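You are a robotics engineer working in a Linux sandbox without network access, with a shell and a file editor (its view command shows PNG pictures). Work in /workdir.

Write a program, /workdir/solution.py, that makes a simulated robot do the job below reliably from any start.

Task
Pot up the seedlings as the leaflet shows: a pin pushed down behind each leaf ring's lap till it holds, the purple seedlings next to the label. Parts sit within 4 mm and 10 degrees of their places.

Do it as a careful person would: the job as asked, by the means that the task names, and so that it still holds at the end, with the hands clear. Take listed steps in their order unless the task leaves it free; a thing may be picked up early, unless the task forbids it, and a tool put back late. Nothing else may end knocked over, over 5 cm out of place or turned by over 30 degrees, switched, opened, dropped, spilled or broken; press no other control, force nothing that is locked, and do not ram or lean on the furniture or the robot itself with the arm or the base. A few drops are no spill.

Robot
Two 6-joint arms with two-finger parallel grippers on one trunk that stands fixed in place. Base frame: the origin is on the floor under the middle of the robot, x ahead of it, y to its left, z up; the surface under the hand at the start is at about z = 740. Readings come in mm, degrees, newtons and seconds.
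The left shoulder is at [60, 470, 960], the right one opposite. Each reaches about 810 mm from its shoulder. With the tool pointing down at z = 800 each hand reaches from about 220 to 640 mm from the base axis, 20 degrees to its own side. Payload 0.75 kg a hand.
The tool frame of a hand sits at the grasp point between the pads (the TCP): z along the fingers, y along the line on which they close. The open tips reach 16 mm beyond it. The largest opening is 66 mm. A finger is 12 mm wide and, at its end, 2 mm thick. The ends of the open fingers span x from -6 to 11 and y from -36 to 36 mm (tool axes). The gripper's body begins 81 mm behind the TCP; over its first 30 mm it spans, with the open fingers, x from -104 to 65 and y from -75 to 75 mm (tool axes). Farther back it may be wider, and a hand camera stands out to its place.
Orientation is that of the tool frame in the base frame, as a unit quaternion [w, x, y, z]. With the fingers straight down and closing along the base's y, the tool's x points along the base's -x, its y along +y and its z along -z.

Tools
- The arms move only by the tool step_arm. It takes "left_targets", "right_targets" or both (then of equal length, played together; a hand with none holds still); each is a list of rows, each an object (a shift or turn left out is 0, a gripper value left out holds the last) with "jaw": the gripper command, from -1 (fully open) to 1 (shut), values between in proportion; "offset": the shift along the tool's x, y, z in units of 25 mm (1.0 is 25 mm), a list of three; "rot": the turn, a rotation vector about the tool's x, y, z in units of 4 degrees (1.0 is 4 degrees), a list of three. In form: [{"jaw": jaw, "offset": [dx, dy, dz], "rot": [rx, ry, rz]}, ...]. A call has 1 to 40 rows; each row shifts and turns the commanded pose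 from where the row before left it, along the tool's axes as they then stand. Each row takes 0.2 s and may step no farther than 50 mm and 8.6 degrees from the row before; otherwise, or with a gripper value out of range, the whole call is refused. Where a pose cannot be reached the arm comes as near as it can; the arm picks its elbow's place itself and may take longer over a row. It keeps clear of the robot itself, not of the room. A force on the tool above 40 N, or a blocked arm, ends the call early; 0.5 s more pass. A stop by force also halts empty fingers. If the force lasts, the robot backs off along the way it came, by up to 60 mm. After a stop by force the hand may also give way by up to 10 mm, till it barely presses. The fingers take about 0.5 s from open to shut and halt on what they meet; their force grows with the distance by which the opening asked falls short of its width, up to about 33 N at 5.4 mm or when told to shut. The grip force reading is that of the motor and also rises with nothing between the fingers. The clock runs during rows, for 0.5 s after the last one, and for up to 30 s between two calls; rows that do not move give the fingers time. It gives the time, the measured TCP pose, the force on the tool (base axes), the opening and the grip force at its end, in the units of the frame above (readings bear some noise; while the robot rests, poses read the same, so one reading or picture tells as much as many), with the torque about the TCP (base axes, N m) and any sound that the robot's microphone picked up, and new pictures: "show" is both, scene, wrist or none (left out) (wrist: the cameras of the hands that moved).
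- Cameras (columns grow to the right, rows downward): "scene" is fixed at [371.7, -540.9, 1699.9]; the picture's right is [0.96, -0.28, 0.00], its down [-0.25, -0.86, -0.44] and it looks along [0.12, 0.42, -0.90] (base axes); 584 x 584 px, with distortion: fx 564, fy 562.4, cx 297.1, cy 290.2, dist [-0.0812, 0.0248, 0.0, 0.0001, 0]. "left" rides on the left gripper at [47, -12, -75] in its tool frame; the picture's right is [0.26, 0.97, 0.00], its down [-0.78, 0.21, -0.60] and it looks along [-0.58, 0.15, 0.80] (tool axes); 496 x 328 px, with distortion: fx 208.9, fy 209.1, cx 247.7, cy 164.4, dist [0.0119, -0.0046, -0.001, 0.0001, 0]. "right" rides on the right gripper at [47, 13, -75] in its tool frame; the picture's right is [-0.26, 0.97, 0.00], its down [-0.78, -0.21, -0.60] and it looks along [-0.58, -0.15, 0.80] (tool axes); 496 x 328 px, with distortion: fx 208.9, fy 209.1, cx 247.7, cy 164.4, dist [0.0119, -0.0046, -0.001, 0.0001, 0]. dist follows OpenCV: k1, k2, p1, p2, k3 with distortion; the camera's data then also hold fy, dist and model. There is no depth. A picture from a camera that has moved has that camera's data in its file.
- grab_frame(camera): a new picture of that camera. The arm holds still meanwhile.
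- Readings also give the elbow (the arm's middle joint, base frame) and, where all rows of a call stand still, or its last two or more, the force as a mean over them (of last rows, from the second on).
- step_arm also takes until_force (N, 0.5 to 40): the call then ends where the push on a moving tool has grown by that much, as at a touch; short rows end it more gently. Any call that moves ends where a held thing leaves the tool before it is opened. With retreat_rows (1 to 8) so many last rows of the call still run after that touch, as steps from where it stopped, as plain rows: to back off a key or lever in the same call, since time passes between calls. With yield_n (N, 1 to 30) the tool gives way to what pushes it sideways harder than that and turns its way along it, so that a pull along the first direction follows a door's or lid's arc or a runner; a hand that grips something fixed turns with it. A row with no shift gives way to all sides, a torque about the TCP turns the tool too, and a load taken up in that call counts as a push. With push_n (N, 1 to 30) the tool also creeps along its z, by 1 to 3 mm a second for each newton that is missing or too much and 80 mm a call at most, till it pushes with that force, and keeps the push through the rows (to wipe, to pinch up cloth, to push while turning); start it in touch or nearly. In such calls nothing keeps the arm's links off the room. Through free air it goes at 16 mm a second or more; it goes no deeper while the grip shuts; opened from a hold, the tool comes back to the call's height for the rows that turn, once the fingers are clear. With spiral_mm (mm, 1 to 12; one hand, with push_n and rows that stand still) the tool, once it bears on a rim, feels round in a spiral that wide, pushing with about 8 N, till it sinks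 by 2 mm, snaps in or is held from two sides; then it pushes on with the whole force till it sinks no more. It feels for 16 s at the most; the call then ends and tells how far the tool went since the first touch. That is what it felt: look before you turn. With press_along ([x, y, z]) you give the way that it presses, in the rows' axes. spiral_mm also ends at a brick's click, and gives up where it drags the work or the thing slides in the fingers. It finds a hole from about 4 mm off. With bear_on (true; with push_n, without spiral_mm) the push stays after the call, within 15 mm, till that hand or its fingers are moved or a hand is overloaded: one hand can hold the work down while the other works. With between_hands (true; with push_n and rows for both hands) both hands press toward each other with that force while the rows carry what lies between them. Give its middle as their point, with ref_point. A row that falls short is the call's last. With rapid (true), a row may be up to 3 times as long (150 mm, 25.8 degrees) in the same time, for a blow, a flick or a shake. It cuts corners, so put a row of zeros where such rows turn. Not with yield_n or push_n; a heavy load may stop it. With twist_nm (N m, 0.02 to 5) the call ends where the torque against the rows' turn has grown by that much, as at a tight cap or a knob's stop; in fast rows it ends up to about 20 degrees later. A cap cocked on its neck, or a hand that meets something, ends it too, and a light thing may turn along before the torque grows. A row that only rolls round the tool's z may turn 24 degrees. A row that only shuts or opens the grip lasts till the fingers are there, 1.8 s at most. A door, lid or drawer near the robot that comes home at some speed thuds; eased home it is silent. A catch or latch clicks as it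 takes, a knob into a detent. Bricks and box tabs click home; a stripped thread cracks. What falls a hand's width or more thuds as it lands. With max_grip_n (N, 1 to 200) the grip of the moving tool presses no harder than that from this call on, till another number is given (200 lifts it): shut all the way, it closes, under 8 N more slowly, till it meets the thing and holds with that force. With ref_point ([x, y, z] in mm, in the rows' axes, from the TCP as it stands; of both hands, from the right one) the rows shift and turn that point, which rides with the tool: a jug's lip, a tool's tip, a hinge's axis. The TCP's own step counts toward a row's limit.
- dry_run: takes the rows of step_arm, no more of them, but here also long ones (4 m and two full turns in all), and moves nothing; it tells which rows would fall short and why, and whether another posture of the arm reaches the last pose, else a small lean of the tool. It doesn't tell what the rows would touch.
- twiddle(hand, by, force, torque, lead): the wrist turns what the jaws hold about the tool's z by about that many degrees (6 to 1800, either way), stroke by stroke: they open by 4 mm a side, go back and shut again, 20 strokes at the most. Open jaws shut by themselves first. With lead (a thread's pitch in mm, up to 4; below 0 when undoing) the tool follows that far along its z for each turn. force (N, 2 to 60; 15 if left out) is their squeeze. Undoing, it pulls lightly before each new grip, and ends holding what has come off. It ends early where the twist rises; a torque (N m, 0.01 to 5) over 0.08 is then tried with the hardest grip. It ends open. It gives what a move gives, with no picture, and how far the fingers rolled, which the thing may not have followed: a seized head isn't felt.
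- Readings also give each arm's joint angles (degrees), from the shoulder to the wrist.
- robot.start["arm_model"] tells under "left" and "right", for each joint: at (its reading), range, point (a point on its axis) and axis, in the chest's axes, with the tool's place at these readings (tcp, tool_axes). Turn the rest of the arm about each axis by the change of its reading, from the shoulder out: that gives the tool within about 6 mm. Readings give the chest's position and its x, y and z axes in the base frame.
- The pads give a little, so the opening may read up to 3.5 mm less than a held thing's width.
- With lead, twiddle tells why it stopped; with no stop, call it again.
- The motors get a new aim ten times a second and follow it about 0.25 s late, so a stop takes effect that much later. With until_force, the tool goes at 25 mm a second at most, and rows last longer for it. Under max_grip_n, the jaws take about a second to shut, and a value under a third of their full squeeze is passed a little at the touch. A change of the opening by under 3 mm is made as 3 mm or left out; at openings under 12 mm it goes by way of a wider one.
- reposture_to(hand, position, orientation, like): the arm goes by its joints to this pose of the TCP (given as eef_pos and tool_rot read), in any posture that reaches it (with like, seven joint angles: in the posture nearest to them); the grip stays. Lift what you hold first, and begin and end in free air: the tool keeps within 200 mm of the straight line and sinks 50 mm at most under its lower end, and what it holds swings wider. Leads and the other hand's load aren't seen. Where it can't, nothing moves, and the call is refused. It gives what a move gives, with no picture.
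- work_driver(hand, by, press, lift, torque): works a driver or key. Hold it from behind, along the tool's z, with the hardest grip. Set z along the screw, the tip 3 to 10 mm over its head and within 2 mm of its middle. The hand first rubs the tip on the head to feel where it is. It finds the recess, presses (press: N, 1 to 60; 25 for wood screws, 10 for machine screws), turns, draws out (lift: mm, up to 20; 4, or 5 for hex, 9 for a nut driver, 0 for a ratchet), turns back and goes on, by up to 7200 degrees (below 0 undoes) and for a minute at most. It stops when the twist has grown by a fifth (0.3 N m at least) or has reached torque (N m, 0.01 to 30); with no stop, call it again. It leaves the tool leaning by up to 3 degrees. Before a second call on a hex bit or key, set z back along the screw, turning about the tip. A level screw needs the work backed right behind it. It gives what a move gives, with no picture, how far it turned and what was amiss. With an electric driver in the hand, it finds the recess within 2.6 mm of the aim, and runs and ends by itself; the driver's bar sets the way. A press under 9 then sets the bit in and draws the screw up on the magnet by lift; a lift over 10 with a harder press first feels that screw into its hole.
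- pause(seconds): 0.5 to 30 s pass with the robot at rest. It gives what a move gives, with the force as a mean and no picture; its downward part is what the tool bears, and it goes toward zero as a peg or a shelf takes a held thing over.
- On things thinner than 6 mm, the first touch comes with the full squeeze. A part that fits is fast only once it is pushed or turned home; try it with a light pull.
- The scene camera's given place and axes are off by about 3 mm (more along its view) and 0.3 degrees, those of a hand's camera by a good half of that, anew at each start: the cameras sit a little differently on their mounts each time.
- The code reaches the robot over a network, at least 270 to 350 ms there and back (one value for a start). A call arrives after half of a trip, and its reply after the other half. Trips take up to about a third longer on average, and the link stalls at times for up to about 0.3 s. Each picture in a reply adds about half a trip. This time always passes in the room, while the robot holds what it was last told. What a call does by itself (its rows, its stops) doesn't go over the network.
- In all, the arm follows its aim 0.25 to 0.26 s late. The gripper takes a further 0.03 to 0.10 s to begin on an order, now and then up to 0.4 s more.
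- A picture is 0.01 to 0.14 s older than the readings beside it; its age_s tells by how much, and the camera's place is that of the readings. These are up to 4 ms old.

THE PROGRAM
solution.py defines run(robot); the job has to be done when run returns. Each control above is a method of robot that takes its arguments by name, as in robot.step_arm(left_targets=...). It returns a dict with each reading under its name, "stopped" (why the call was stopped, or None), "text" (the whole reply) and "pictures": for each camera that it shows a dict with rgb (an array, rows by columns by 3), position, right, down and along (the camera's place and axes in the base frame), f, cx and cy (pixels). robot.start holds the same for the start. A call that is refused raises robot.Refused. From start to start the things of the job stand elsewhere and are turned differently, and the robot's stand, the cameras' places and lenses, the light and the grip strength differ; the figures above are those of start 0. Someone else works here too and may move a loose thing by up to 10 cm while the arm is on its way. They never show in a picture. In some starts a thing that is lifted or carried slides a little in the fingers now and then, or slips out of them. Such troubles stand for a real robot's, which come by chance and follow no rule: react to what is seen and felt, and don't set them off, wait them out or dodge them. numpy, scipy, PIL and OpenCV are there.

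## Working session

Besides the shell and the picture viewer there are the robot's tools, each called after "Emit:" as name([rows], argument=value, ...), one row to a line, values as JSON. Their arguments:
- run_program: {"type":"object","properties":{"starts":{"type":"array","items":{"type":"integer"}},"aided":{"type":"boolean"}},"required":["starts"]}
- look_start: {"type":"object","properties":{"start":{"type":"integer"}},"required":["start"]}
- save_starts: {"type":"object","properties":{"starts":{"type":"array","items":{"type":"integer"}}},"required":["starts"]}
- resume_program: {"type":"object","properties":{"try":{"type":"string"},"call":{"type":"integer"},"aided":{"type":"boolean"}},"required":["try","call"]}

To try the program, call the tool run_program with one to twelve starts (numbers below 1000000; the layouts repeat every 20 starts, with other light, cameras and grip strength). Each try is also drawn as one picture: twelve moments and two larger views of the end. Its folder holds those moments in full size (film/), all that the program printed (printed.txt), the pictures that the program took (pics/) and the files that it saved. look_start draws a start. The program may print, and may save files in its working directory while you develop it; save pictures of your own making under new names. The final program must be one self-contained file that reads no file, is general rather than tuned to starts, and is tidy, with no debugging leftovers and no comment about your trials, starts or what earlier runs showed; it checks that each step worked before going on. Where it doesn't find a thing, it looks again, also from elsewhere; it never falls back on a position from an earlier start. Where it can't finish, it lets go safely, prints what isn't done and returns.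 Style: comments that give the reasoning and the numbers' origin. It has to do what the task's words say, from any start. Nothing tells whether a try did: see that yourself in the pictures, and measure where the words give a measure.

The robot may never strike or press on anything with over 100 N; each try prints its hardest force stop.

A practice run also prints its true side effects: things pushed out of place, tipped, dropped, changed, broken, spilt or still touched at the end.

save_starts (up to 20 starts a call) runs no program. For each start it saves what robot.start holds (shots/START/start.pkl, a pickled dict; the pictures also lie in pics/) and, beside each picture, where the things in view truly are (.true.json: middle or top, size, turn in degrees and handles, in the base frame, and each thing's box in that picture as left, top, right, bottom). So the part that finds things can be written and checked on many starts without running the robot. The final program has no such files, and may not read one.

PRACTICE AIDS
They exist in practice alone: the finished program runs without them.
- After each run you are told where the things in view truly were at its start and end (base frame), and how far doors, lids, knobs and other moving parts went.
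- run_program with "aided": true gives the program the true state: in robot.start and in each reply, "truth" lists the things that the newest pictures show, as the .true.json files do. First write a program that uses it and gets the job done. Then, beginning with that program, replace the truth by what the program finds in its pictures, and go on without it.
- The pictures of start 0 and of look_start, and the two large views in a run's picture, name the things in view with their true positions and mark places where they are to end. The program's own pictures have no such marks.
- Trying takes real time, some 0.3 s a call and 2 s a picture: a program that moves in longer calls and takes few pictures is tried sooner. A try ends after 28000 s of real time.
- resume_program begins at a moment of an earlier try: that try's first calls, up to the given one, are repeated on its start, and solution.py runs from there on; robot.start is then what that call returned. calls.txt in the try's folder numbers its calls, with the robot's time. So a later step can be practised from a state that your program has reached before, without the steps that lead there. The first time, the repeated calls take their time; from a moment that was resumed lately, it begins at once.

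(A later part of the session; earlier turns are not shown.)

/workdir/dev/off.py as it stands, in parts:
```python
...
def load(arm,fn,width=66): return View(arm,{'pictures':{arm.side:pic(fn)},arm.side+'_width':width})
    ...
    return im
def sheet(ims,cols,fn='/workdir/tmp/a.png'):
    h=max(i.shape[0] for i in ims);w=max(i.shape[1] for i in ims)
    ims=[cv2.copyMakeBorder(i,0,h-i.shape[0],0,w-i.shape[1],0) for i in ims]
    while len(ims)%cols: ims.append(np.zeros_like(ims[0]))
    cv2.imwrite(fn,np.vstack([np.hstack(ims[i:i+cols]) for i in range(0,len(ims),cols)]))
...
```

View /workdir/runs/109_start153/film.png

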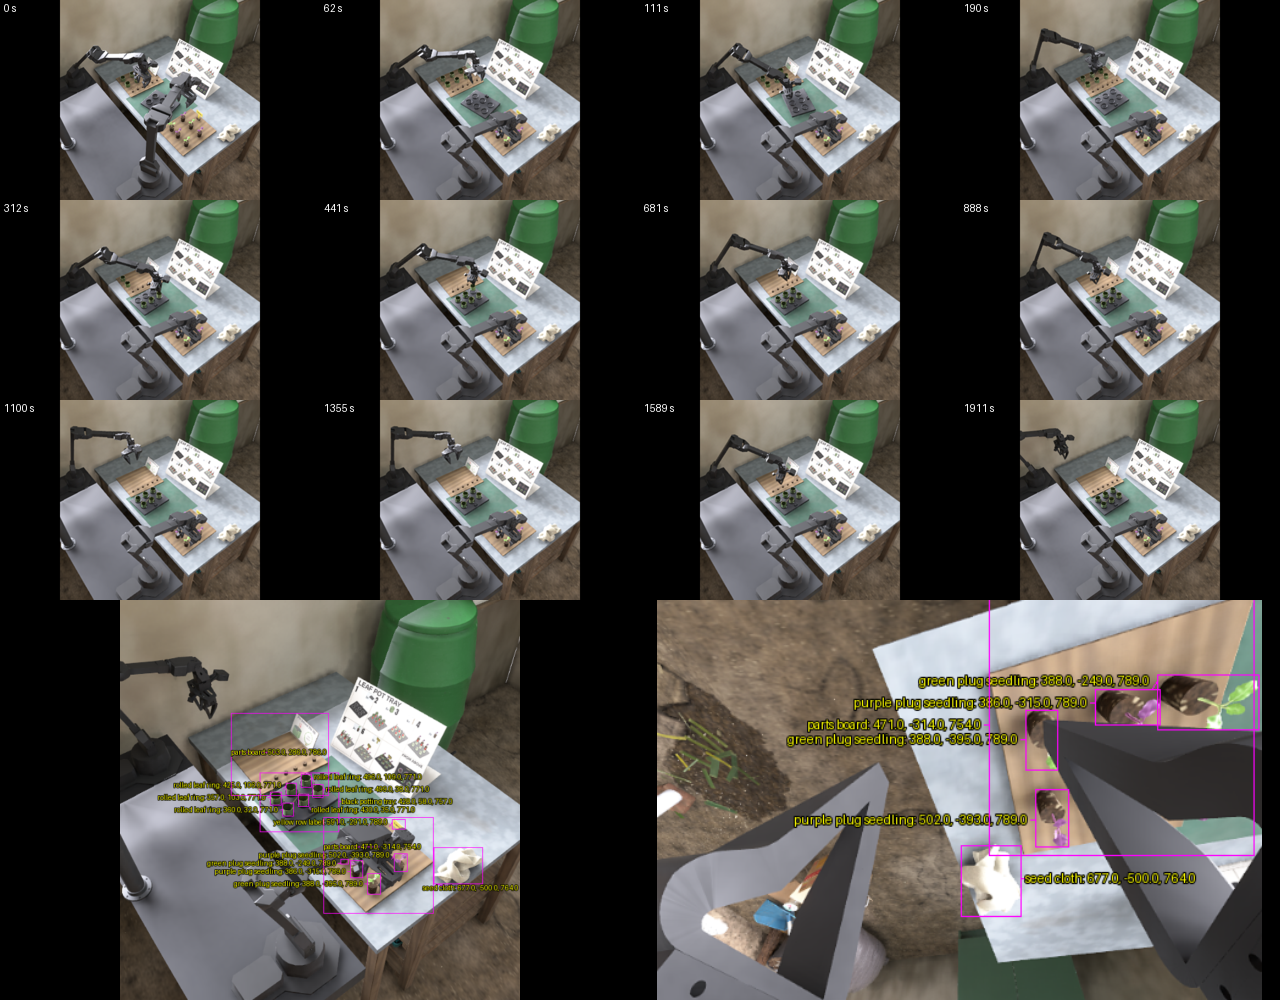

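View /workdir/runs/109_start154/film.png

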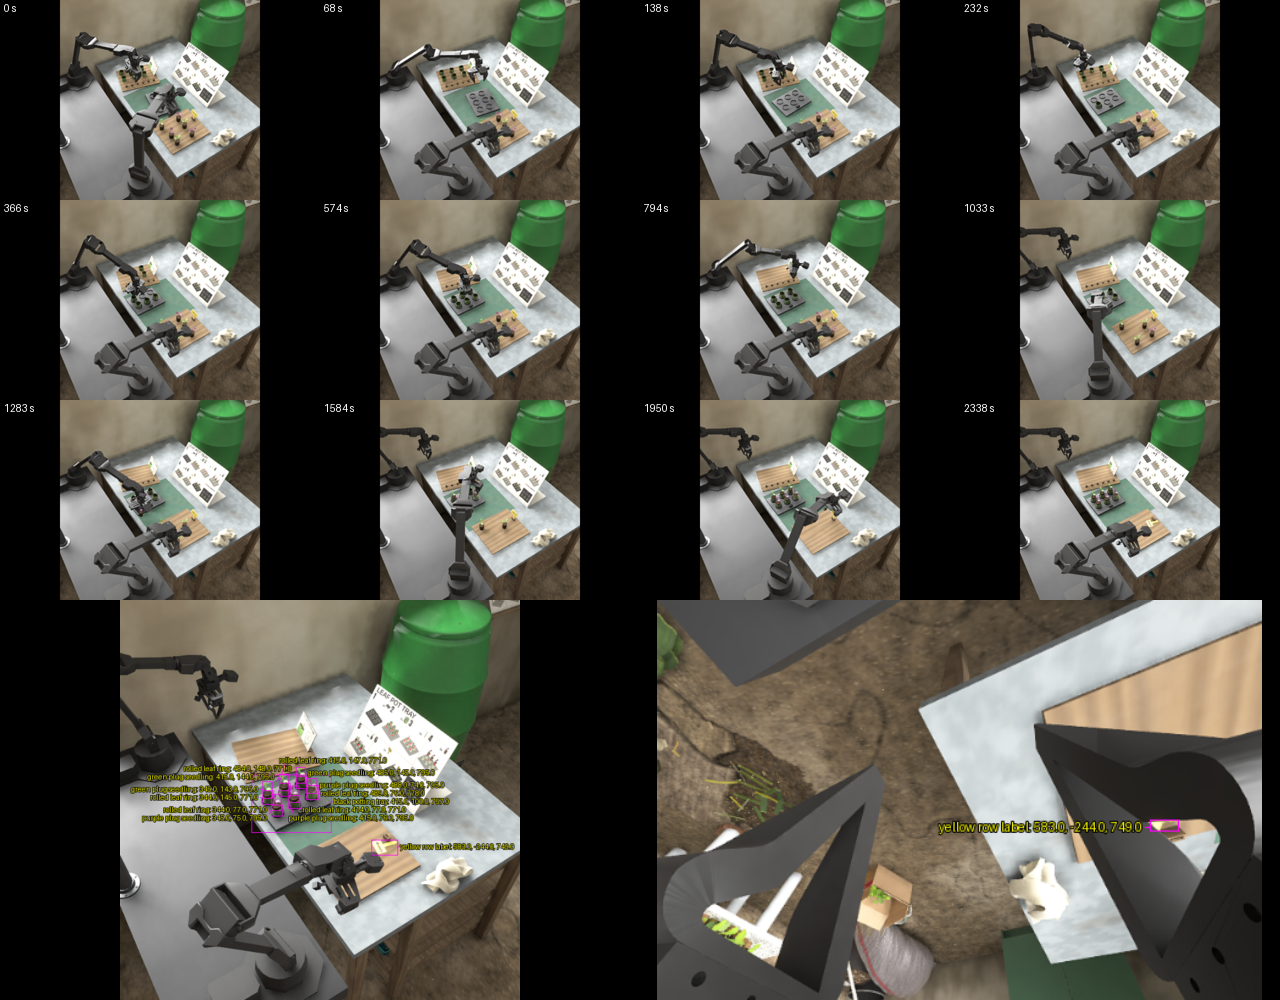

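```bash
cd /workdir && cat src/s2*.py
```

```text
# ---------------------------------------------------------------------------
# The arms
# ---------------------------------------------------------------------------
OPEN = 66.0  # largest opening
SHUT = 0.5  # a smaller reading means empty fingers; on a pin it is 1.2
TIP = np.array([4.0, 0.0, 15.0])  # middle of the fingers' ends in the tool frame
TIP_CORNERS = np.array([[-6.0, 0.0, 16.0], [11.0, 0.0, 16.0]])  # as the robot's description gives them

# Friction holds each joint (base, shoulder, elbow, forearm, wrist, roll) anywhere in a band
# about its command, and the arm's weight shifts that band. These are the leads of the command
# that keep a joint going backward and forward, as small test steps show them with the hand
# 500 mm out. They are refined from the readings while the arm works.
LEADS = np.array([[-0.27, -1.90, -1.00, -0.15, -0.17, -0.35], [0.23, -0.29, -0.20, 0.15, 0.07, 0.15]])
SMALLEST_STEP = np.array([0.04, 0.04, 0.08, 0.04, 0.03, 0.1])  # under 0.5 mm at the tool
STIFFNESS = 2400.0  # of shoulder and elbow, in N mm per degree, as measured against the tray
EASY_REACH = 580.0  # of the wrist from the shoulder, with the elbow still bent by 30 degrees


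def eased(rows):
    """Shares of a way for each row, slower at both ends."""
    t = np.linspace(0, 1, int(1.2 * rows) + 2)[1:]
    return t - np.sin(2 * np.pi * t) / (4 * np.pi)


class Arm:
    """One arm: kinematics, moves that make up for the joints' friction, pictures.

    Poses given to and returned by its methods are true ones: the motors' readings
    corrected by `error` (an offset for each joint and a shift), which `calibrate`
    finds from pictures of the tray.
    """

    def __init__(self, robot, side):
        self.robot, self.side = robot, side
        model = robot.start["arm_model"][side]
        points = np.array(model["point"])
        self.shoulder = points[1] + robot.start["chest position"]
        self.upper = np.linalg.norm(points[3] - points[1])
        self.fore = np.linalg.norm(points[5] - points[3])
        self.hand = np.linalg.norm(model["tcp"] - points[5])
        self.error = np.zeros(9)
        self.leads, self.doubt = LEADS.copy(), np.full(6, 0.1)
        self.opening, self.snapped, self.astray = OPEN, False, True
        self.held = self.source = None  # the part in the hand: in the tool frame, and where it came from
        self.grip = None  # the tool's pose when it took that part
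        self.lost_at = None  # where a part may have been left behind
        self.read(robot.start)
        self.command = self.joints.copy()
        picture, (place, axes) = robot.start["pictures"][side], self.forward(self.joints)
        self.mount_axes = axes.T @ camera_axes(picture)
        self.mount = axes.T @ (picture["position"] - place)

    # -- kinematics: a base turn, two links and a wrist whose three axes meet --

    def forward(self, q):
        a, b = np.radians([q[1], q[1] + q[2]])
        out = self.upper * np.sin(a) + self.fore * np.sin(b)
        high = self.upper * np.cos(a) + self.fore * np.cos(b)
        axes = about_z(q[0]) @ about_y(q[1] + q[2]) @ about_z(q[3]) @ about_y(q[4]) @ about_z(q[5])
        return self.shoulder + out * heading(q[0]) + high * UP + self.hand * axes[:, 2], axes

    def inverse(self, place, axes):
        wrist = place - self.hand * axes[:, 2] - self.shoulder
        cosine = (wrist @ wrist - self.upper ** 2 - self.fore ** 2) / (2 * self.upper * self.fore)
        bend = np.arccos(np.clip(cosine, -1, 1))
        lift = np.arctan2(np.hypot(*wrist[:2]), wrist[2]) - np.arctan2(
            self.fore * np.sin(bend), self.upper + self.fore * np.cos(bend))
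        m = (about_z(bearing(wrist)) @ about_y(np.degrees(lift + bend))).T @ axes
        return np.r_[bearing(wrist), np.degrees([
            lift, bend, np.arctan2(m[1, 2], m[0, 2]), np.arccos(np.clip(m[2, 2], -1, 1)),
            np.arctan2(m[2, 1], -m[2, 0])])]

    def slack(self, place, axes):
        """Degrees left before the arm is too stretched, folded or twisted to work well.

        The shoulder ends at 81 degrees from upright and the roll at 175; a straight
        elbow or wrist is singular.
        """
        q = self.joints_for(place, axes)
        return min(77 - q[1], (q[2] - 34) / 2, 150 - q[2], (q[4] - 18) / 2, 118 - q[4],
                   (75 - abs(q[3])) / 2, (165 - abs(q[5])) / 2)

    # -- readings --

    def read(self, reply):
        self.reply = reply
        w, *v = unit(np.array(reply[self.side + "_tool_rot"]))
        axes = turn(unit(np.array(v)) * 2 * np.degrees(np.arctan2(np.linalg.norm(v), w)))
        self.joints = self.inverse(np.array(reply[self.side + "_eef_pos"]), axes)
        self.width = reply[self.side + "_width"]
        self.snapped |= "snap" in reply["text"]

    def pose_at(self, joints, error=None):
        error = self.error if error is None else error
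        place, axes = self.forward(joints + error[:6])
        return place + error[6:], axes

    def joints_for(self, place, axes):
        return self.inverse(place - self.error[6:], axes) - self.error[:6]

    @property
    def place(self):
        return self.pose_at(self.joints)[0]

    @property
    def axes(self):
        return self.pose_at(self.joints)[1]

    @property
    def tool(self):
        return Body(*self.pose_at(self.joints))

    def point(self, in_tool):
        return self.tool.point(in_tool)

    # -- moving --

    def rows_for(self, commands):
        """Rows of step_arm for joint commands, and for each row the number of commands before it."""
        rows, done, (place, axes) = [], [], self.forward(self.command)
        jaw = float(np.clip(1 - 2 * self.opening / OPEN, -1, 1))
        for index, q in enumerate(commands):
            next_place, next_axes = self.forward(q)
            shift, spin = next_place - place, turn_of(axes.T @ next_axes)
            parts = int(max(np.linalg.norm(shift) / 48, np.linalg.norm(spin) / 8.3)) + 1
            for _ in range(parts):
                rows.append({"jaw": jaw, "offset": (axes.T @ shift / parts / 25).round(6).tolist(),
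                             "rot": (spin / parts / 4).round(6).tolist()})
                done.append(index)
                axes = axes @ turn(spin / parts)
            place, axes = next_place, next_axes
        return rows, done

    def send(self, commands, look=False, **options):
        """Play joint commands. Returns the picture at their end, if asked for."""
        while len(commands):
            rows, done = self.rows_for(commands)
            count = len(commands) if len(rows) <= 40 else done[40]
            shown = {"show": "wrist"} if look and count == len(commands) else {}
            targets = [row for row, index in zip(rows, done) if index < count]
            self.read(self.robot.step_arm(**{self.side + "_targets": targets}, **shown, **options))
            self.command, stopped = np.array(commands[count - 1], float), self.reply["stopped"]
            if stopped or "out of reach" in self.reply["text"]:
                # The rest of the rows was dropped, and the arm is now told to stay where it is.
                self.command = self.joints + np.minimum(self.lead(self.joints, 1), 0)  # it has sagged since
                self.doubt, self.astray = self.doubt + 0.1, True
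                if "left the tool" not in (stopped or ""):
                    raise Trouble(f"the {self.side} arm stopped: {stopped or 'out of reach'}")
                # Something soft that gives in the grip may set this stop off, too. So the place is
                # noted, the move goes on, and the next picture tells whether the thing is gone.
                self.lost_at = self.place
                row = re.search(r"row (\d+)", stopped)
                count = min(done[int(row.group(1)) - 1] if row else count, len(commands) - 1)
            commands = commands[count:]
        return View(self) if look else None

    def lead(self, q, way):
        """How far the command must lie ahead of joints that go one way (-1, 1) or are to rest (0)."""
        place, axes = self.forward(q)
        load = apart(place - 0.7 * self.hand * axes[:, 2], self.shoulder) / 500  # on the shoulder
        return (self.leads.mean(0) + way * (self.leads[1] - self.leads[0]) / 2) * [1, load, 1, 1, 1, 1]

    def follow(self, path, look=False, free=True):
        """Lead the joints along a path, and leave them in the middle of their bands, where they don't creep.

        Unless the hand may bear on something (`free` false), the lag that is left at the
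        end teaches where the bands lie.
        """
        commands, start, last, way = [], self.joints, self.joints, np.zeros(6)
        for q in path:
            moves = np.abs(q - last) > SMALLEST_STEP
            way, last = np.where(moves, np.sign(q - last), way), np.where(moves, q, last)
            commands.append(last + self.lead(last, way))
        view = self.send(commands + commands[-1:] * 2 + [last + self.lead(last, 0)], look)
        if free:
            # A Kalman filter on each band's place; a single move ends about 0.15 degrees off by chance.
            self.doubt += 0.001 + 0.0002 * np.abs(last - start).max()
            short = np.clip(last - self.joints, -1, 1)
            gain = self.doubt / (self.doubt + 0.15 ** 2) * ((way != 0) | (np.abs(short) > 0.2))
            self.doubt *= 1 - gain
            usual = LEADS[1] - LEADS[0]
            width = np.clip(self.leads[1] - self.leads[0] + 0.1 * way * np.clip(short, -0.2, 0.2), 0.6 * usual, 2 * usual)
            self.leads = self.leads.mean(0) + gain * short + np.outer([-0.5, 0.5], width)
        return view

    def reposture(self, place, axes):
        """Go to a pose in free air by the robot's own planner, after which the command is known exactly."""
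        q = self.joints_for(place, axes)
        q = q + self.lead(q, 0)
        place, axes = self.forward(q)
        half_turn = np.radians(turn_of(axes)) / 2
        angle = np.linalg.norm(half_turn)
        try:
            self.read(self.robot.reposture_to(
                hand=self.side, position=place.tolist(), orientation=[np.cos(angle), *(np.sin(angle) * unit(half_turn))]))
            self.command, self.leads = q, self.leads - self.leads.mean(0) + LEADS.mean(0)
        except self.robot.Refused:
            pass  # nothing has moved, and `follow` learns the lag in time
        self.doubt, self.astray = self.doubt + 0.02, False

    def straight(self, start, end, step):
        """Joint angles along a straight line between two poses, at about `step` mm a row."""
        spin = turn_of(end[1] @ start[1].T)
        rows = max(np.linalg.norm(end[0] - start[0]) / step, np.linalg.norm(spin) / min(5.0, step / 2))
        return [self.joints_for(start[0] + s * (end[0] - start[0]), turn(s * spin) @ start[1]) for s in eased(rows)]

    def move(self, place, axes=None, step=15.0, look=False, free=True):
        end = place, self.axes if axes is None else axes
        return self.follow(self.straight((self.place, self.axes), end, step), look, free)

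    def within_reach(self, place, axes):
        """The place, drawn toward the shoulder as far as the arm needs it."""
        back = unit(at(self.shoulder - place, 0))
        return next((place + d * back for d in range(0, 300, 4) if self.joints_for(place + d * back, axes)[2] > 20), place)

    def travel(self, place, axes, height, look=False):
        """Up to `height`, across and down again.

        Across it goes joint by joint, which never winds the wrist past its stop and bows
        upward, not downward.
        """
        stops = [(self.place, self.axes)]
        for p, a in stops[0], (place, axes):
            stops.append((self.within_reach(at(p, max(height, p[2])), a), a))
        if self.astray and height:  # after a stop the command is known only roughly
            self.move(*stops[1])
            self.reposture(*stops[1])
            stops[0] = stops[1]
        first, last = (self.joints_for(*stop) for stop in stops[1:])
        rows = max(np.linalg.norm(stops[2][0] - stops[1][0]) / 30, np.abs(last - first).max() / 6)
        return self.follow(self.straight(*stops[:2], 20) + [first + s * (last - first) for s in eased(rows)]
                           + self.straight(stops[2], (place, axes), 15), look)

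    def lean_for(self, points, facing):
        """The least lean with which the tool reaches points near the table, facing that way."""
        offset = (np.asarray(points) - self.shoulder)[..., :2]
        along = offset @ heading(facing)[:2]
        room = along ** 2 - (offset ** 2).sum(-1) + EASY_REACH ** 2
        needed = np.where(room > 0, along - np.sqrt(np.abs(room)), np.inf)
        return np.degrees(np.arcsin(np.clip(needed / self.hand, 0, 1)))

    def facing(self, point):
        return bearing(point - self.shoulder)

    def jacobian(self, in_tool):
        """Shift of a point of the tool per degree of each joint."""
        def where(q):
            place, axes = self.pose_at(q)
            return place + axes @ in_tool
        return np.array([(where(self.joints + d) - where(self.joints)) / 0.01 for d in np.eye(6) * 0.01]).T

    def nudge(self, shift, in_tool, look=False, free=True):
        """Shift a point of the tool by a millimetre or two.

        The big joints stick and slip in steps of 1 to 2 mm, the wrist's in steps of a
        third of that. So the wrist does all sideways work and the shoulder the height.
        """
        used, rows = ([1, 3, 4], 3) if shift[2] else ([3, 4], 2)
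        change = np.zeros(6)
        change[used] = np.linalg.solve(self.jacobian(in_tool)[:rows, used], shift[:rows])
        return self.follow([self.joints + change], look, free)

    def trim(self, in_tool, target, within=0.7, height=2.0, tries=6):
        """Take out what friction has left of a move, going by the readings."""
        for _ in range(tries):
            miss = target - self.point(in_tool)
            miss[2] *= abs(miss[2]) > height
            if np.linalg.norm(miss) < within or self.astray:
                break
            if np.linalg.norm(miss) < 6:
                self.nudge(miss, in_tool)
            else:
                self.move(self.place + miss, step=3.0)

    def bring(self, in_tool, target, axes, within=0.7, step=10.0):
        """Bring a point of the tool to a target."""
        self.move(target - axes @ in_tool, axes, step)
        self.trim(in_tool, target, within)

    def ease(self, in_tool, mouth, depth):
        """Let a point of the tool sink into a hole in the smallest steps that friction allows, lined up before each.

        1.2 N are a step of 2 or 3 mm in free air. It ends early where 3 N more don't move the
        point, or half of that at the hole's mouth, where it may stand on an edge.
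        """
        target, load, enough = mouth - depth * UP, 1.2, 1.2
        for _ in range(25):
            above = self.point(in_tool)[2] - mouth[2]
            if above < -depth or load > enough + (1.5 if -2 < above < 3.5 else 3):
                break
            arc = self.jacobian(in_tool)[:, 1]  # the shoulder's arc leads inward, so each step starts farther out
            aim = target + 1.3 * arc / arc[2]
            self.trim(in_tool, aim, 0.7, np.inf, 3)
            height = self.point(in_tool)[2]
            self.bear(in_tool, aim, load)
            load, enough = (load, load) if self.point(in_tool)[2] < height - 0.8 else (load + 0.65, enough)

    def press(self, in_tool, target, most):
        """Push a point of the tool down to a target, or until a snap is heard or it bears `most` newtons.

        Sending the tool deeper would not do: under load the shoulder lags behind and the wrist
        doesn't, which swings the tips out by half the lag. So the load is put on shoulder and
        elbow in small steps, and the wrist keeps the point over the target.
        """
        load, self.snapped = 0.0, False
        for _ in range(50):
            if self.snapped or load > most or self.point(in_tool)[2] < target[2]:
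                break
            arc = self.jacobian(in_tool)[:, 1]
            self.bear(in_tool, target + arc / arc[2], 1.5 + 1.2 * load)
            load = max((self.command - self.joints - self.lead(self.joints, 1))[1] / self.give(in_tool)[1], 0)
        for rest in np.arange(load - 6, 0, -6):
            self.bear(in_tool, target, rest)

    def give(self, in_tool):
        """Degrees by which shoulder and elbow yield to each newton from below."""
        return -np.degrees(self.jacobian(in_tool)[2]) * [0, 1, 1, 0, 0, 0] / STIFFNESS

    def bear(self, in_tool, target, load):
        """Hold a point of the tool over a target, and bear down on it with a load."""
        miss, change = (target - self.point(in_tool))[:2], np.zeros(6)
        if np.linalg.norm(miss) > 0.7:
            change[3:5] = np.linalg.solve(self.jacobian(in_tool)[:2, 3:5], miss)
        way = np.r_[0, 1, 0, np.clip(change[3:5] / 0.1, -1, 1), 0]
        command = self.joints + change + self.lead(self.joints, way) + load * self.give(in_tool)
        self.send([(self.command + command) / 2, command])

    def jaws(self, opening, force=200, rows=4):
        self.opening = opening
        self.send([self.command] * rows, max_grip_n=force)

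    def look(self):
        return self.send([self.command], look=True)
```

```bash
cd /workdir && ls runs/109_start153; ls runs/109_start153/pics | wc -l; python3 - <<'E'
import json,glob,numpy as np
for f in sorted(glob.glob('/workdir/runs/109_start153/pics/*.json'))[45:135]:
    j=json.load(open(f));print(f.split('/')[-1][:5],np.round(j['position']).astype(int),{k:v for k,v in j.items() if k in('time','t')},end=' | ')
E
echo; awk '$2>400 && $2<560' runs/109_start153/calls.txt | awk '{printf "%s:%s ",$1,$2}'
```

```text
calls.txt
film
film.png
pics
printed.txt
solution.py
548
135_l [352 140 889] {} | 152_l [353 139 918] {} | 153_l [ 375  328 1006] {} | 154_l [ 409  360 1004] {} | 156_l [ 416  275 1005] {} | 157_l [ 276  370 1005] {} | 158_l [350 311 915] {} | 163_l [420 140 911] {} | 165_l [424 143 886] {} | 176_l [423 145 924] {} | 177_l [348 330 913] {} | 182_l [470 141 907] {} | 183_l [346 145 997] {} | 184_l [472 143 907] {} | 186_l [472 144 886] {} | 196_l [474 146 924] {} | 197_l [ 440  342 1026] {} | 198_l [346 238 907] {} | 200_l [347 231 908] {} | 206_l [312  55 943] {} | 207_l [308  47 918] {} | 218_l [308  46 902] {} | 224_l [308  45 888] {} | 226_l [308  46 924] {} | 227_l [350  92 951] {} | 229_l [388 234 907] {} | 235_l [382  54 941] {} | 236_l [381  49 915] {} | 251_l [379  50 905] {} | 272_l [379  53 941] {} | 273_l [379  53 968] {} | 274_l [382  66 971] {} | 275_l [386 232 908] {} | 276_l [384 241 908] {} | 283_l [385 241 912] {} | 284_l [ 439  340 1025] {} | 285_l [430 226 908] {} | 292_l [384  55 943] {} | 294_l [384  59 918] {} | 301_l [385  58 904] {} | 309_l [384  58 891] {} | 311_l [383  58 929] {} | 312_l [473 246 898] {} | 319_l [438  73 931] {} | 320_l [441  70 911] {} | 334_l [441  70 897] {} | 342_l [441  69 882] {} | 344_l [441  70 924] {}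 | 345_l [514 219 905] {} | 352_l [312 119 942] {} | 353_l [312 116 919] {} | 368_l [314 115 907] {} | 377_l [313 114 892] {} | 379_l [312 115 931] {} | 380_l [548 225 899] {} | 388_l [366 127 931] {} | 389_l [362 121 907] {} | 409_l [364 121 893] {} | 416_l [364 120 879] {} | 418_l [364 122 919] {} | 419_l [347 236 908] {} | 420_l [345 245 907] {} | 425_l [345 246 911] {} | 426_l [ 441  339 1027] {} | 427_l [390 232 907] {} | 428_l [385 231 908] {} | 435_l [383 231 911] {} | 436_l [ 439  341 1026] {} | 437_l [431 227 909] {} | 438_l [427 235 909] {} | 443_l [426 236 912] {} | 444_l [ 440  340 1026] {} | 445_l [475 222 909] {} | 446_l [468 221 907] {} | 452_l [468 222 913] {} | 453_l [ 439  340 1026] {} | 454_l [517 219 912] {} | 455_l [509 218 906] {} | 463_l [452 125 941] {} | 464_l [452 125 966] {} | 465_l [455 138 966] {} | 466_l [425 126 899] {} | 480_l [426 124 888] {} | 491_l [426 128 923] {} | 492_l [426 128 948] {} | 493_l [430 138 948] {} | 494_l [516 220 908] {} | 495_l [510 217 908] {} | 501_l [508 219 912] {} | 502_l [ 442  340 1028] {} | 
135:400.5 136:401.7 137:402.9 138:404.1 139:405.4 140:406.6 141:408.2 142:410.6 143:418.5 144:420.5 145:422.6 146:425.4 147:432.1 148:436.8 149:440.7 150:443.0 151:445.3 152:446.9 153:448.2 154:449.4 155:450.6 156:452.5 157:454.1 158:455.4 159:457.0 160:459.4 161:463.7 162:468.5 163:471.7 164:473.7 165:475.5 166:479.0 167:481.6 168:483.2 169:487.9 170:490.3 171:492.1 172:493.3 173:494.9 174:496.2 175:497.8 176:499.1 177:500.7 178:502.4 179:503.6 180:504.6 181:506.1 182:507.3 183:508.5 184:509.7 185:511.0 186:512.0 187:513.9 188:516.1 189:521.6 190:525.7 191:527.7 192:529.5 193:532.9 194:535.5 195:537.2 196:541.4 197:543.8 198:545.7 199:547.3 200:548.9 201:550.1 202:551.8 203:553.0 204:554.6 205:556.3 206:557.9 207:559.1 
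```

```bash
cd /workdir && cat > dev/crop.py <<'E'
import sys,cv2,json,numpy as np
# crop.py RUN side x0 y0 x1 y1 scale cols n...
run,side=sys.argv[1:3];x0,y0,x1,y1=map(int,sys.argv[3:7]);sc=float(sys.argv[7]);cols=int(sys.argv[8]);ims=[]
for n in map(int,sys.argv[9:]):
    f=f'/workdir/runs/{run}/pics/{n:03d}_{side}.png';im=cv2.resize(cv2.imread(f)[y0:y1,x0:x1],None,fx=sc,fy=sc,interpolation=cv2.INTER_CUBIC)
    cv2.putText(im,f"{n} {np.round(json.load(open(f[:-3]+'json'))['position']).astype(int)}",(3,14),0,.45,(0,255,255));ims.append(im)
while len(ims)%cols: ims.append(np.zeros_like(ims[0]))
cv2.imwrite('/workdir/tmp/a.png',np.vstack([np.hstack(ims[i:i+cols]) for i in range(0,len(ims),cols)]))
E
python3 dev/crop.py 109_start153 left 170 70 330 250 2 5 207 218 224 226 229 235 236 251 272 273 292 301 309 311 455 463 466 480 491 492
```

```text
(no output)
```

View /workdir/tmp/a.png

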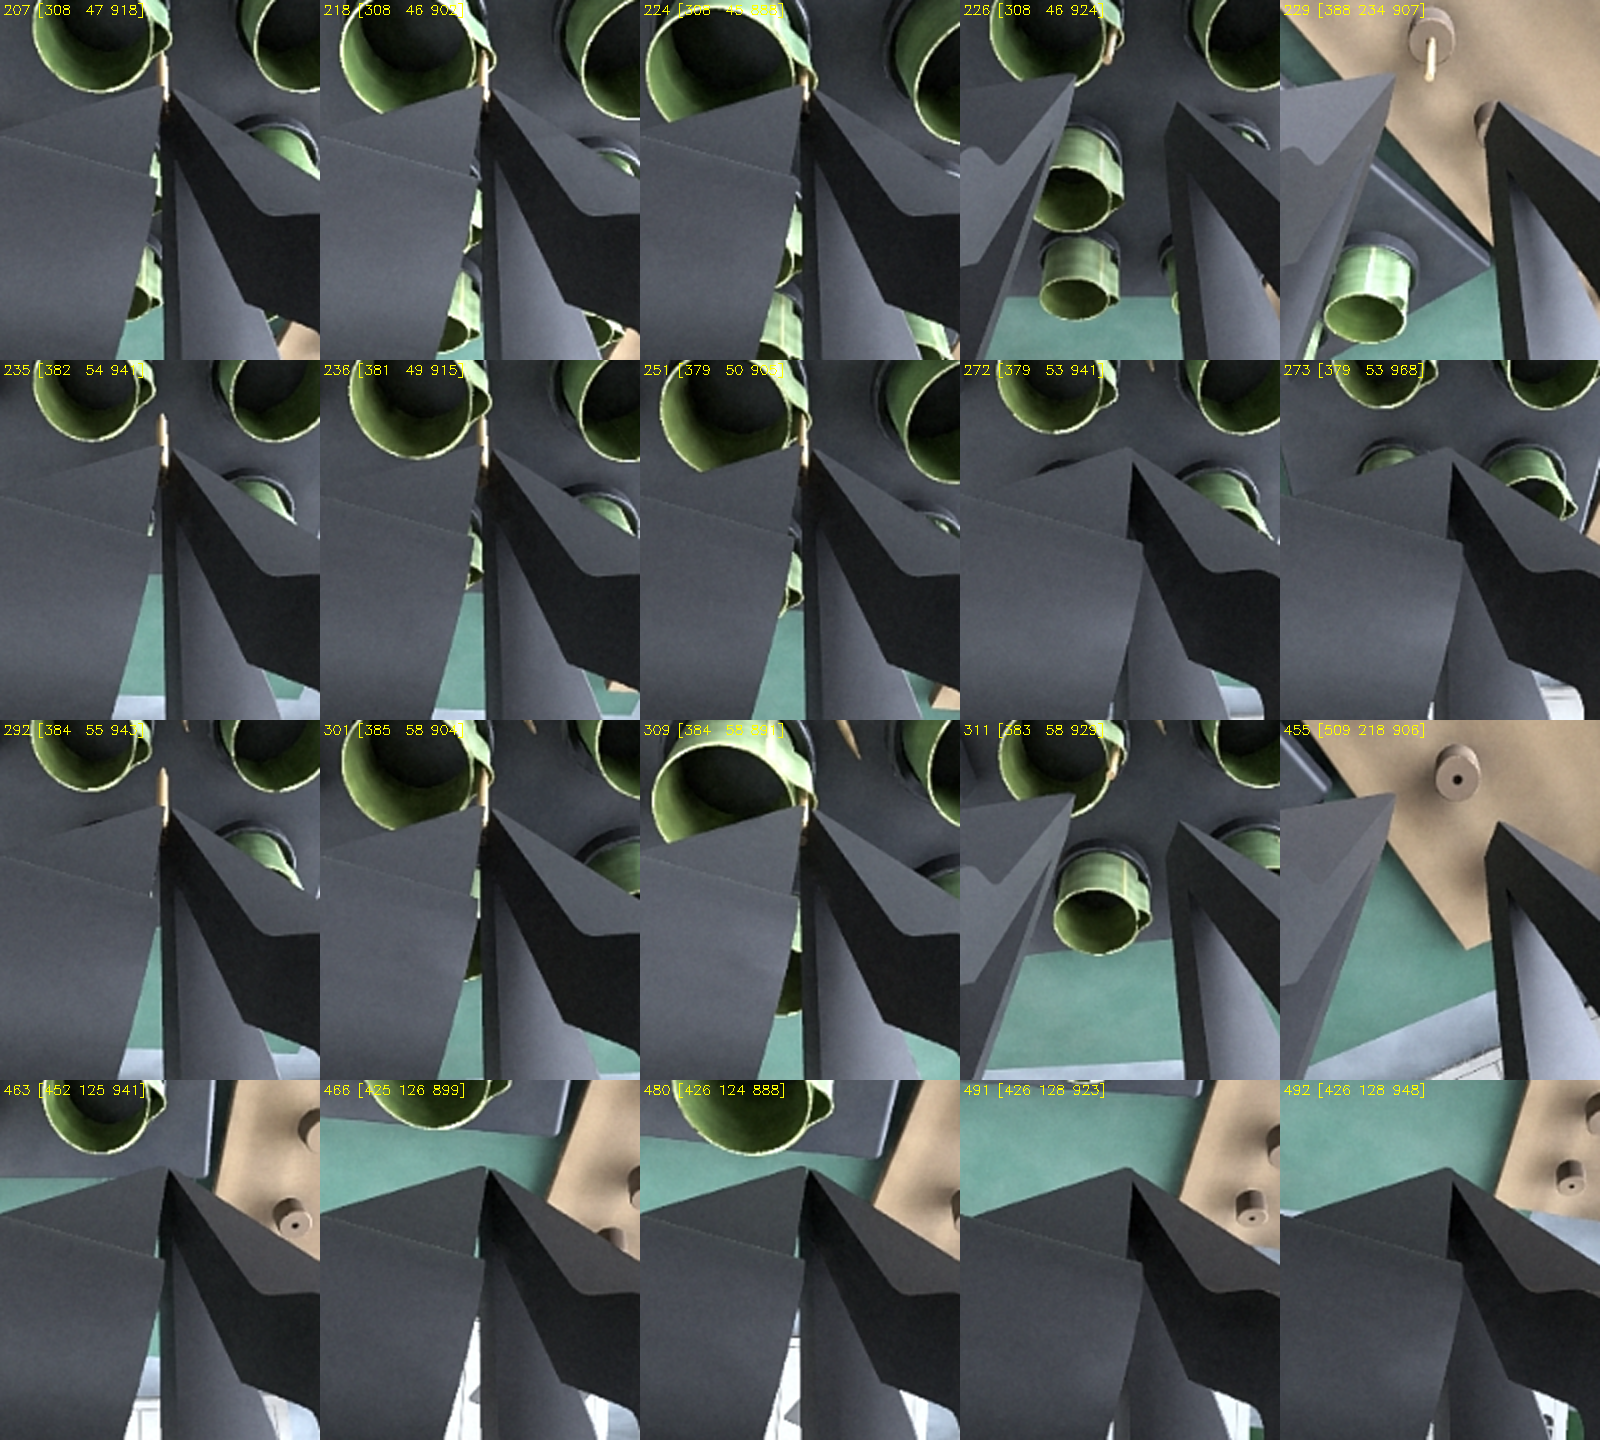

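```bash
cd /workdir && ls -d runs/10[4-8]*; grep -h "grip (\|tightened\|lifted" runs/10[4-7]*/dbg.txt | cut -c1-120 | head -30; for r in runs/108_start144; do awk '/## pin 0/{c=1} c' $r/dbg.txt | grep "##\|jaws\|take\|carry\|press\|bear" | cut -c1-130 | head -70; done; cat src/s6*.py
```

```text
runs/105_start138
runs/106_start138
runs/107_start138
runs/108_start140
runs/108_start141
runs/108_start142
runs/108_start143
runs/108_start144
runs/108_start145
lifted [474.3 332.5 804.8] F [-0.7  1.3 -0.9] w 1.2 g 30.0
lifted [475.3 333.7 806.5] F [ 1.9 -1.2 -0.7] w 1.4 g 29.7
lifted [477.  333.2 807.7] F [ 4.6 -1.5 -0.2] w 2.3 g 2.1
lifted [476.4 333.4 831.8] F [-1.9  1.4  1. ] w 1.4 g 30.1
lifted [472.8 333.  830.1] F [ 1.3 -1.9 -1.6] w 1.2 g 30.2
== grip (0.0, 4) 3 [474.5 331.3 794.3] F [-4.3  1.5 -0.2] w 1.9 g 5.7
lifted [474.1 331.3 803.1] F [ 2.3 -0.8 -2.5] w 2.2 g 5.8
== grip (0.0, 4) -3 [475.2 334.5 797.9] F [ 2.5 -1.7 -0.2] w 1.7 g 15.7
lifted [477.  333.9 806.9] F [ 2.9 -0.7 -1.3] w 1.7 g 15.3
== grip (0.0, 4) 5 [473.6 329.9 794.7] F [-3.8  1.  -0.5] w 2.2 g 5.1
lifted [475.4 329.7 803.9] F [ 6.4 -2.8 -2.2] w 2.2 g 4.4
== grip (0.0, 4) -5 [475.8 333.4 795. ] F [-4.1  0.4  1.8] w 1.8 g 14.6
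lifted [474.8 333.4 804.3] F [-5.9  1.9  0.8] w 1.7 g 14.5
== grip (0.0, 4) 0 [478.8 331.1 796.6] F [-1.9 -0.5  0.3] w 2.2 g 4.7
lifted [477.8 331.4 830.9] F [-1.2  1.2 -1.9] w 2.2 g 5.0
tightened [477.5 331.  830.9] F [ 0.9 -1.2 -2.3] w 1.4 g 31.1
== grip (1.8, 200) 3 [515.2 339.  794.6] F [ 5.2 -1.4  0.2] w 2.2 g 3.6
lifted [515.2 339.7 803.4] F [ 2.7 -0.1 -1.3] w 2.3 g 4.0
== grip (1.8, 200) -3 [520.5 342.9 795.8] F [ 0.9 -0.7 -0.6] w 2.3 g 2.7
lifted [521.1 342.7 805.8] F [ 2.5 -1.6 -1.4] w 2.3 g 2.5
== grip (1.8, 200) 5 [519.2 340.8 797.5] F [ 2.8 -1.8 -0.5] w 2.3 g 2.4
lifted [519.8 341.  807.5] F [ 6.2 -1.5 -0.9] w 2.3 g 3.2
== grip (1.8, 200) -5 [520.2 346.1 795.5] F [ 1.2 -0.9  0. ] w 2.3 g 3.1
lifted [519.6 346.4 803.8] F [ 1.8 -0.8 -1.6] w 2.3 g 3.7
== grip (1.8, 200) 0 [526.8 343.2 797.4] F [ 4.2 -2.1 -0.5] w 1.4 g 29.8
lifted [527.9 342.9 832.9] F [ 2.6 -1.  -0.7] w 1.4 g 29.7
tightened [528.  342.9 832.9] F [ 2.7 -1.5 -0.4] w 1.4 g 30.5
== grip (0.0, 200) 3 [568.  350.3 797.6] F [ 3.2 -0.7  0.5] w 1.4 g 29.6
lifted [568.6 350.1 806.8] F [ 8.9 -2.  -1.3] w 1.4 g 30.0
== grip (0.0, 200) -3 [571.4 353.1 796.6] F [ 3.9 -1.3  0.1] w 1.4 g 30.2
## pin 0 t=782
  view 117 _follow/take/take_pin t=792
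  jaws 0.0 -> 1.5 17.2 at [331. 276. 797.] lean 0
take ('pin', 'at', (array([328.7, 279.2, 789.6]), 139.9, 0.0), 'true', ([329.0, 281.0, 768.0], 177.0, 3), 'lean 0', 'w', 1.5)
  jaws 0 -> 1.5 18.3 at [332. 276. 832.] lean 0
  view 118 _follow/carry/seat_pin t=809
carry (array([4. , 0.5, 7.5]), array([0.5, 5.6, 0.1]), 'sh 1.00', 'w', 1.5)
  bear z 795.7 load 1.2 [ 0.8 -1.5  9.6] lag 0.8 F 3.5 w 1.5
  bear z 793.0 load 1.2 [ 0.2 -0.6  6.9] lag 0.2 F 4.2 w 1.5
  bear z 790.7 load 1.2 [ 0.4 -1.   4.6] lag -0.3 F 3.5 w 1.5
  bear z 789.4 load 1.2 [ 0.4 -0.   3.3] lag 0.1 F 3.4 w 1.5
  bear z 787.3 load 1.2 [-0.1  0.4  1.2] lag 0.4 F 3.3 w 1.5
  bear z 785.4 load 1.2 [-0.3  0.6 -0.7] lag 0.8 F 3.3 w 1.5
  bear z 784.6 load 1.2 [ 0.7 -0.5 -1.5] lag 1.0 F 3.3 w 1.5
  bear z 782.4 load 1.5 [ 0.2  1.9 19.2] lag 0.1 F 3.1 w 1.5
  bear z 780.0 load 1.6 [-0.4  0.8 16.7] lag 0.3 F 3.9 w 1.5
  bear z 778.4 load 1.9 [-0.6 -0.7 15.1] lag 0.5 F 4.1 w 1.5
  bear z 775.2 load 2.1 [-1.4  2.4 12. ] lag 0.6 F 3.4 w 1.5
  bear z 773.2 load 2.3 [-0.1  1.3  9.9] lag 1.0 F 5.1 w 1.5
  bear z 770.6 load 2.7 [0.6 0.  7.3] lag 1.0 F 6.7 w 1.5
  bear z 767.6 load 2.8 [-0.1  1.5  4.3] lag 1.1 F 4.9 w 1.5
press (True, array([0.1, 1.2, 5.3]))
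  jaws 24.0 -> 23.6 0.1 at [318.  61. 815.] lean 5
## pin 1 t=848
  view 123 _follow/take/take_pin t=853
  jaws 0.0 -> 1.9 5.2 at [375. 273. 796.] lean 0
take ('pin', 'at', (array([372.4, 275.2, 789.6]), 143.3, 0.0), 'true', ([373.0, 277.0, 768.0], 174.0, 2), 'lean 0', 'w', 1.9)
  jaws 0 -> 1.1 33.2 at [375. 273. 831.] lean 0
  view 124 _follow/carry/seat_pin t=870
carry (array([3.3, 0.1, 6.3]), array([1.2, 5. , 0.3]), 'sh 0.94', 'w', 1.1)
  bear z 795.3 load 1.2 [-0.3 -0.9  9.3] lag 0.2 F 2.7 w 1.1
  bear z 794.0 load 1.2 [ 0.1 -0.5  8. ] lag 1.2 F 3.2 w 1.1
  bear z 792.3 load 1.2 [-0.1 -0.1  6.3] lag 0.3 F 2.6 w 1.1
  bear z 791.1 load 1.2 [-0.1 -0.5  5.1] lag 1.3 F 2.5 w 1.1
  bear z 789.2 load 1.2 [-0.1 -0.4  3.2] lag 0.3 F 3.1 w 1.1
  bear z 787.5 load 1.2 [-0.5 -0.2  1.5] lag 0.9 F 3.1 w 1.1
  bear z 787.5 load 1.2 [-0.1 -0.6  1.5] lag 1.0 F 2.9 w 1.1
  bear z 785.7 load 1.9 [-0.5 -0.2 -0.3] lag 2.0 F 3.4 w 1.1
  bear z 782.6 load 1.9 [-1.4  0.9 -3.5] lag 1.2 F 3.9 w 1.1
  bear z 781.0 load 1.5 [-0.3  0.3 17.9] lag 0.6 F 2.7 w 1.1
  bear z 778.7 load 2.3 [-0.2  0.5 15.6] lag 2.0 F 3.2 w 1.1
  bear z 773.4 load 3.9 [-2.   2.2 10.3] lag 2.0 F 5.1 w 1.1
  bear z 768.8 load 3.9 [-1.9  2.   5.7] lag 1.8 F 4.8 w 1.1
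  bear z 767.0 load 3.6 [-1.6  2.2  3.9] lag 3.0 F 10.7 w 1.1
press (True, array([-1.3,  1.9,  4.9]))
  jaws 24.0 -> 23.9 0.0 at [386.  64. 814.] lean 5
## pin 2 t=902
  view 129 _follow/take/take_pin t=907
  jaws 0.0 -> 1.5 16.8 at [419. 269. 797.] lean 0
take ('pin', 'at', (array([415.7, 271.7, 789.6]), 146.0, 0.0), 'true', ([417.0, 273.0, 768.0], 174.0, 3), 'lean 0', 'w', 1.5)
  jaws 0 -> 1.5 16.3 at [419. 270. 832.] lean 0
  view 130 _follow/carry/seat_pin t=923
carry (array([4.3, 0.1, 7.2]), array([ 1. ,  4.7, -0.2]), 'sh 0.91', 'w', 1.5)
  bear z 793.9 load 1.2 [-1.2  0.2  8.1] lag 0.5 F 2.7 w 1.5
  bear z 791.5 load 1.2 [-0.5  0.6  5.7] lag 0.4 F 2.4 w 1.5
  bear z 786.2 load 1.2 [-1.4  2.   0.4] lag -1.1 F 1.1 w 1.5
  bear z 784.2 load 1.2 [-1.6 -0.2 -1.6] lag 0.3 F 2.7 w 1.5
  bear z 779.1 load 1.5 [-2.3  2.2 16.2] lag 0.3 F 2.0 w 1.5
  bear z 776.2 load 1.9 [-0.8  0.7 13.3] lag 0.5 F 3.9 w 1.5
  bear z 774.4 load 2.1 [-0.2  0.1 11.5] lag 1.4 F 3.6 w 1.5
  bear z 769.7 load 3.2 [-1.4  1.4  6.8] lag 1.6 F 5.2 w 1.5
  bear z 767.1 load 3.5 [-1.1  0.7  4.2] lag 2.9 F 7.0 w 1.5
press (True, array([-0.8,  0.4,  5.2]))
  jaws 24.0 -> 23.6 0.0 at [458.  67. 815.] lean 4
## pin 3 t=956
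  view 135 _follow/take/take_pin t=960
  jaws 0.0 -> 2.3 6.5 at [463. 265. 797.] lean 0
take ('pin', 'at', (array([460.5, 268.3, 789.6]), 148.3, 0.0), 'true', ([461.0, 269.0, 769.0], 171.0, 2), 'lean 0', 'w', 2.3)
  jaws 0 -> 1.5 33.0 at [464. 265. 832.] lean 0
  view 136 _follow/carry/seat_pin t=980
class Pin(Part):
    """Its frame lies at its blunt end, z up along it."""

    NAME, HEIGHT, RADIUS, PERIOD = "pin", 40.0, 1.5, 1
    IN_HAND = np.array([4.0, 0.0, 7.0])  # the pads hold its last 9 mm; 18 stay above the ring
    FACINGS = (165, 150, 135)  # the lap beside it, so the camera sees best where the pocket is narrow
    OPENING, GRIP, CARRY = 24.0, (0.0, 4), 865.0  # fingers that shut fast could drive it into its holder's wall
    LOOK, HOVERS = 35.0, (54.0, 30.0)
    DEPTH = 22.0  # of its point under the ring's rim when it snaps in

    def hulls(self):
        return [self.point(np.r_[circle((0, 0, 0), 2, 6), circle((0, 0, -self.HEIGHT), 2, 6)])]

    def streak(self, view, images, tops, along):
        """For the pin with its blunt end at each of some places: how far it stands out from both sides, that far along it."""
        points = (tops - np.multiply.outer(along, self.axes[:, 2])[:, None])
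        side = 3.2 * unit(np.cross(self.axes[:, 2], points - view.eye))
        profiles = np.array([view.read(image, [points, points + side, points - side]) for image in images])
        return (profiles[:, 0] - profiles[:, 1:].max(1)).max(0)

    def fit(self, view):
        """The pin in its holder, or None: a streak that is brighter or yellower than wood, and ends at the right height."""
        images = [cv2.GaussianBlur(view.rgb @ np.float32(mix), (0, 0), 0.5) / view.around
                  for mix in ([0.2, 0.2, 0.2], [0.65, 0.35, -0.8])]
        tops = view.plan(view.light, self.place, self.place[2], 9, 0.5)[2].reshape(-1, 3)
        shaft, beyond = (self.streak(view, images, tops, along) for along in (np.linspace(1, 15, 6), [-3, -6]))
        score = (shaft.mean(0) - beyond.clip(0).mean(0)) * view.sees(tops)
        return self.put(tops[score.argmax()], self.axes) if score.max() > 5 else None  # bare wood gives 3, a pin 9 or more

    def locate(self, view, gripped=False):
        return self.fit_held(view) if gripped else self.fit(view)

    def fit_held(self, view):
        """The pin in the hand, from where its streak ends and the outline there. None if it isn't seen.

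        One picture can't tell how far it sticks out, so that is taken as it was.
        """
        held = self.within(view.tool)
        image = 0.7 * view.warmth - 0.6 * view.greenness + 0.4 * view.light  # pale orange against tray, mat and leaf

        def body(values):
            top = held.place + [0, values[2] - held.place[1], 0]
            up = unit(top - [*values[:2], held.foot[2]])
            front = unit(np.cross(held.axes[:, 1], up))
            return held.put(top, np.c_[front, np.cross(up, front), up]).carried(view.tool)

        def outline(values):
            pin, curves = body(values), []
            side = unit(np.cross(pin.axes[:, 2], pin.place - view.eye))
            for sign, kind in (-1, "rise"), (1, "fall"):
                shaft, neck, point = (pin.foot + up * pin.axes[:, 2] + sign * radius * side
                                      for up, radius in ((20, self.RADIUS), (7, self.RADIUS), (0, 0.2)))
                curves += [Curve(line(a, b, 8), image, kind, 8, view.whole) for a, b in ((shaft, neck), (neck, point))]
            return curves

        # Light and shade change along the pin, so any clear streak counts the same.
        feet = np.array([[x, y, held.foot[2]] for x in np.arange(-6, 22, 0.5) for y in np.arange(-3, 3.1, 0.5)])
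        tops = view.tool.point(feet - held.foot + held.place)
        shaft, beyond = (np.tanh(self.streak(view, [image], tops, self.HEIGHT + along).clip(0) / 30).mean(0)
                         for along in (np.linspace(-13, -3, 5), np.linspace(1, 9, 5)))
        x, y, _ = feet[(shaft - beyond).argmax()]
        fit = Fit(view, outline, [x, y, y], [1, 1, 1], (2, 1.5, 1.5))
        pin = body(fit.values)
        pin.match = fit
        return pin if fit.share > 0.5 and (shaft - beyond).max() > 0.4 else None

    def contrast(self, view, first, last):
        """How well the stretch between two distances from its blunt end shows, within 2 mm of this pose."""
        tops = view.plan(view.light, self.place, self.place[2], 2, 0.5)[2].reshape(-1, 3)
        return self.streak(view, [view.orange()], tops, np.linspace(first, last, 6)).mean(0).max()

    def stands_in(self, ring, view):
        """Whether it is seen at this pose in a ring's frame. Cameras differ, so a place farther round is the measure."""
        ring = ring.locate(view) or ring
        here, beside = (self.carried(way).contrast(view, 3, 16) for way in (ring, ring.upright(40)))
        return here > max(1.5 * beside, 25)  # a pin shows over twice as well as the leaf's edge

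    @classmethod
    def bearing_in(cls, ring, view):
        """How many degrees from the ring's pocket a pin rises above its rim; 0 if none is seen."""
        angles = np.arange(-30, 31)
        mouths = ring.point([about_z(angle) @ ring.POCKET for angle in angles])
        score = cls(ring.place, ring.axes).streak(view, [view.orange()], mouths, [0, -2, -4, -6]).mean(0)
        return angles[score.argmax()] if score.max() > 30 else 0
```

```bash
cd /workdir && awk '$1>=229 && $1<=275' runs/109_start153/calls.txt | awk 'NR>1{printf "%s:%.1f ",$1,$2-p}{p=$2}'; echo; awk '$1>=455 && $1<=493' runs/109_start153/calls.txt | awk 'NR>1{printf "%s:%.1f ",$1,$2-p}{p=$2}'; python3 dev/crop.py 109_start153 left 190 20 310 150 3.3 4 207 218 236 251 294 301 309 272
```

```text
230:1.3 231:2.7 232:2.1 233:1.8 234:4.8 235:3.2 236:2.0 237:1.8 238:1.7 239:3.4 240:1.6 241:2.2 242:4.5 243:4.8 244:2.1 245:1.8 246:1.7 247:3.2 248:2.7 249:1.7 250:4.4 251:2.4 252:1.4 253:1.7 254:1.2 255:1.6 256:1.7 257:1.2 258:1.0 259:1.4 260:1.2 261:1.2 262:1.3 263:1.3 264:1.6 265:1.6 266:1.1 267:1.8 268:2.2 269:5.2 270:2.0 271:1.9 272:3.4 273:2.6 274:1.6 275:4.4 
456:1.6 457:3.4 458:1.6 459:2.3 460:4.1 461:4.9 462:3.1 463:2.0 464:1.9 465:1.6 466:3.2 467:1.6 468:2.2 469:4.4 470:4.8 471:3.2 472:2.0 473:1.8 474:3.4 475:1.6 476:2.3 477:4.4 478:4.8 479:3.2 480:2.0 481:1.8 482:1.6 483:1.7 484:3.4 485:1.8 486:2.3 487:4.3 488:4.9 489:3.3 490:2.0 491:1.8 492:1.6 493:1.6 
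```

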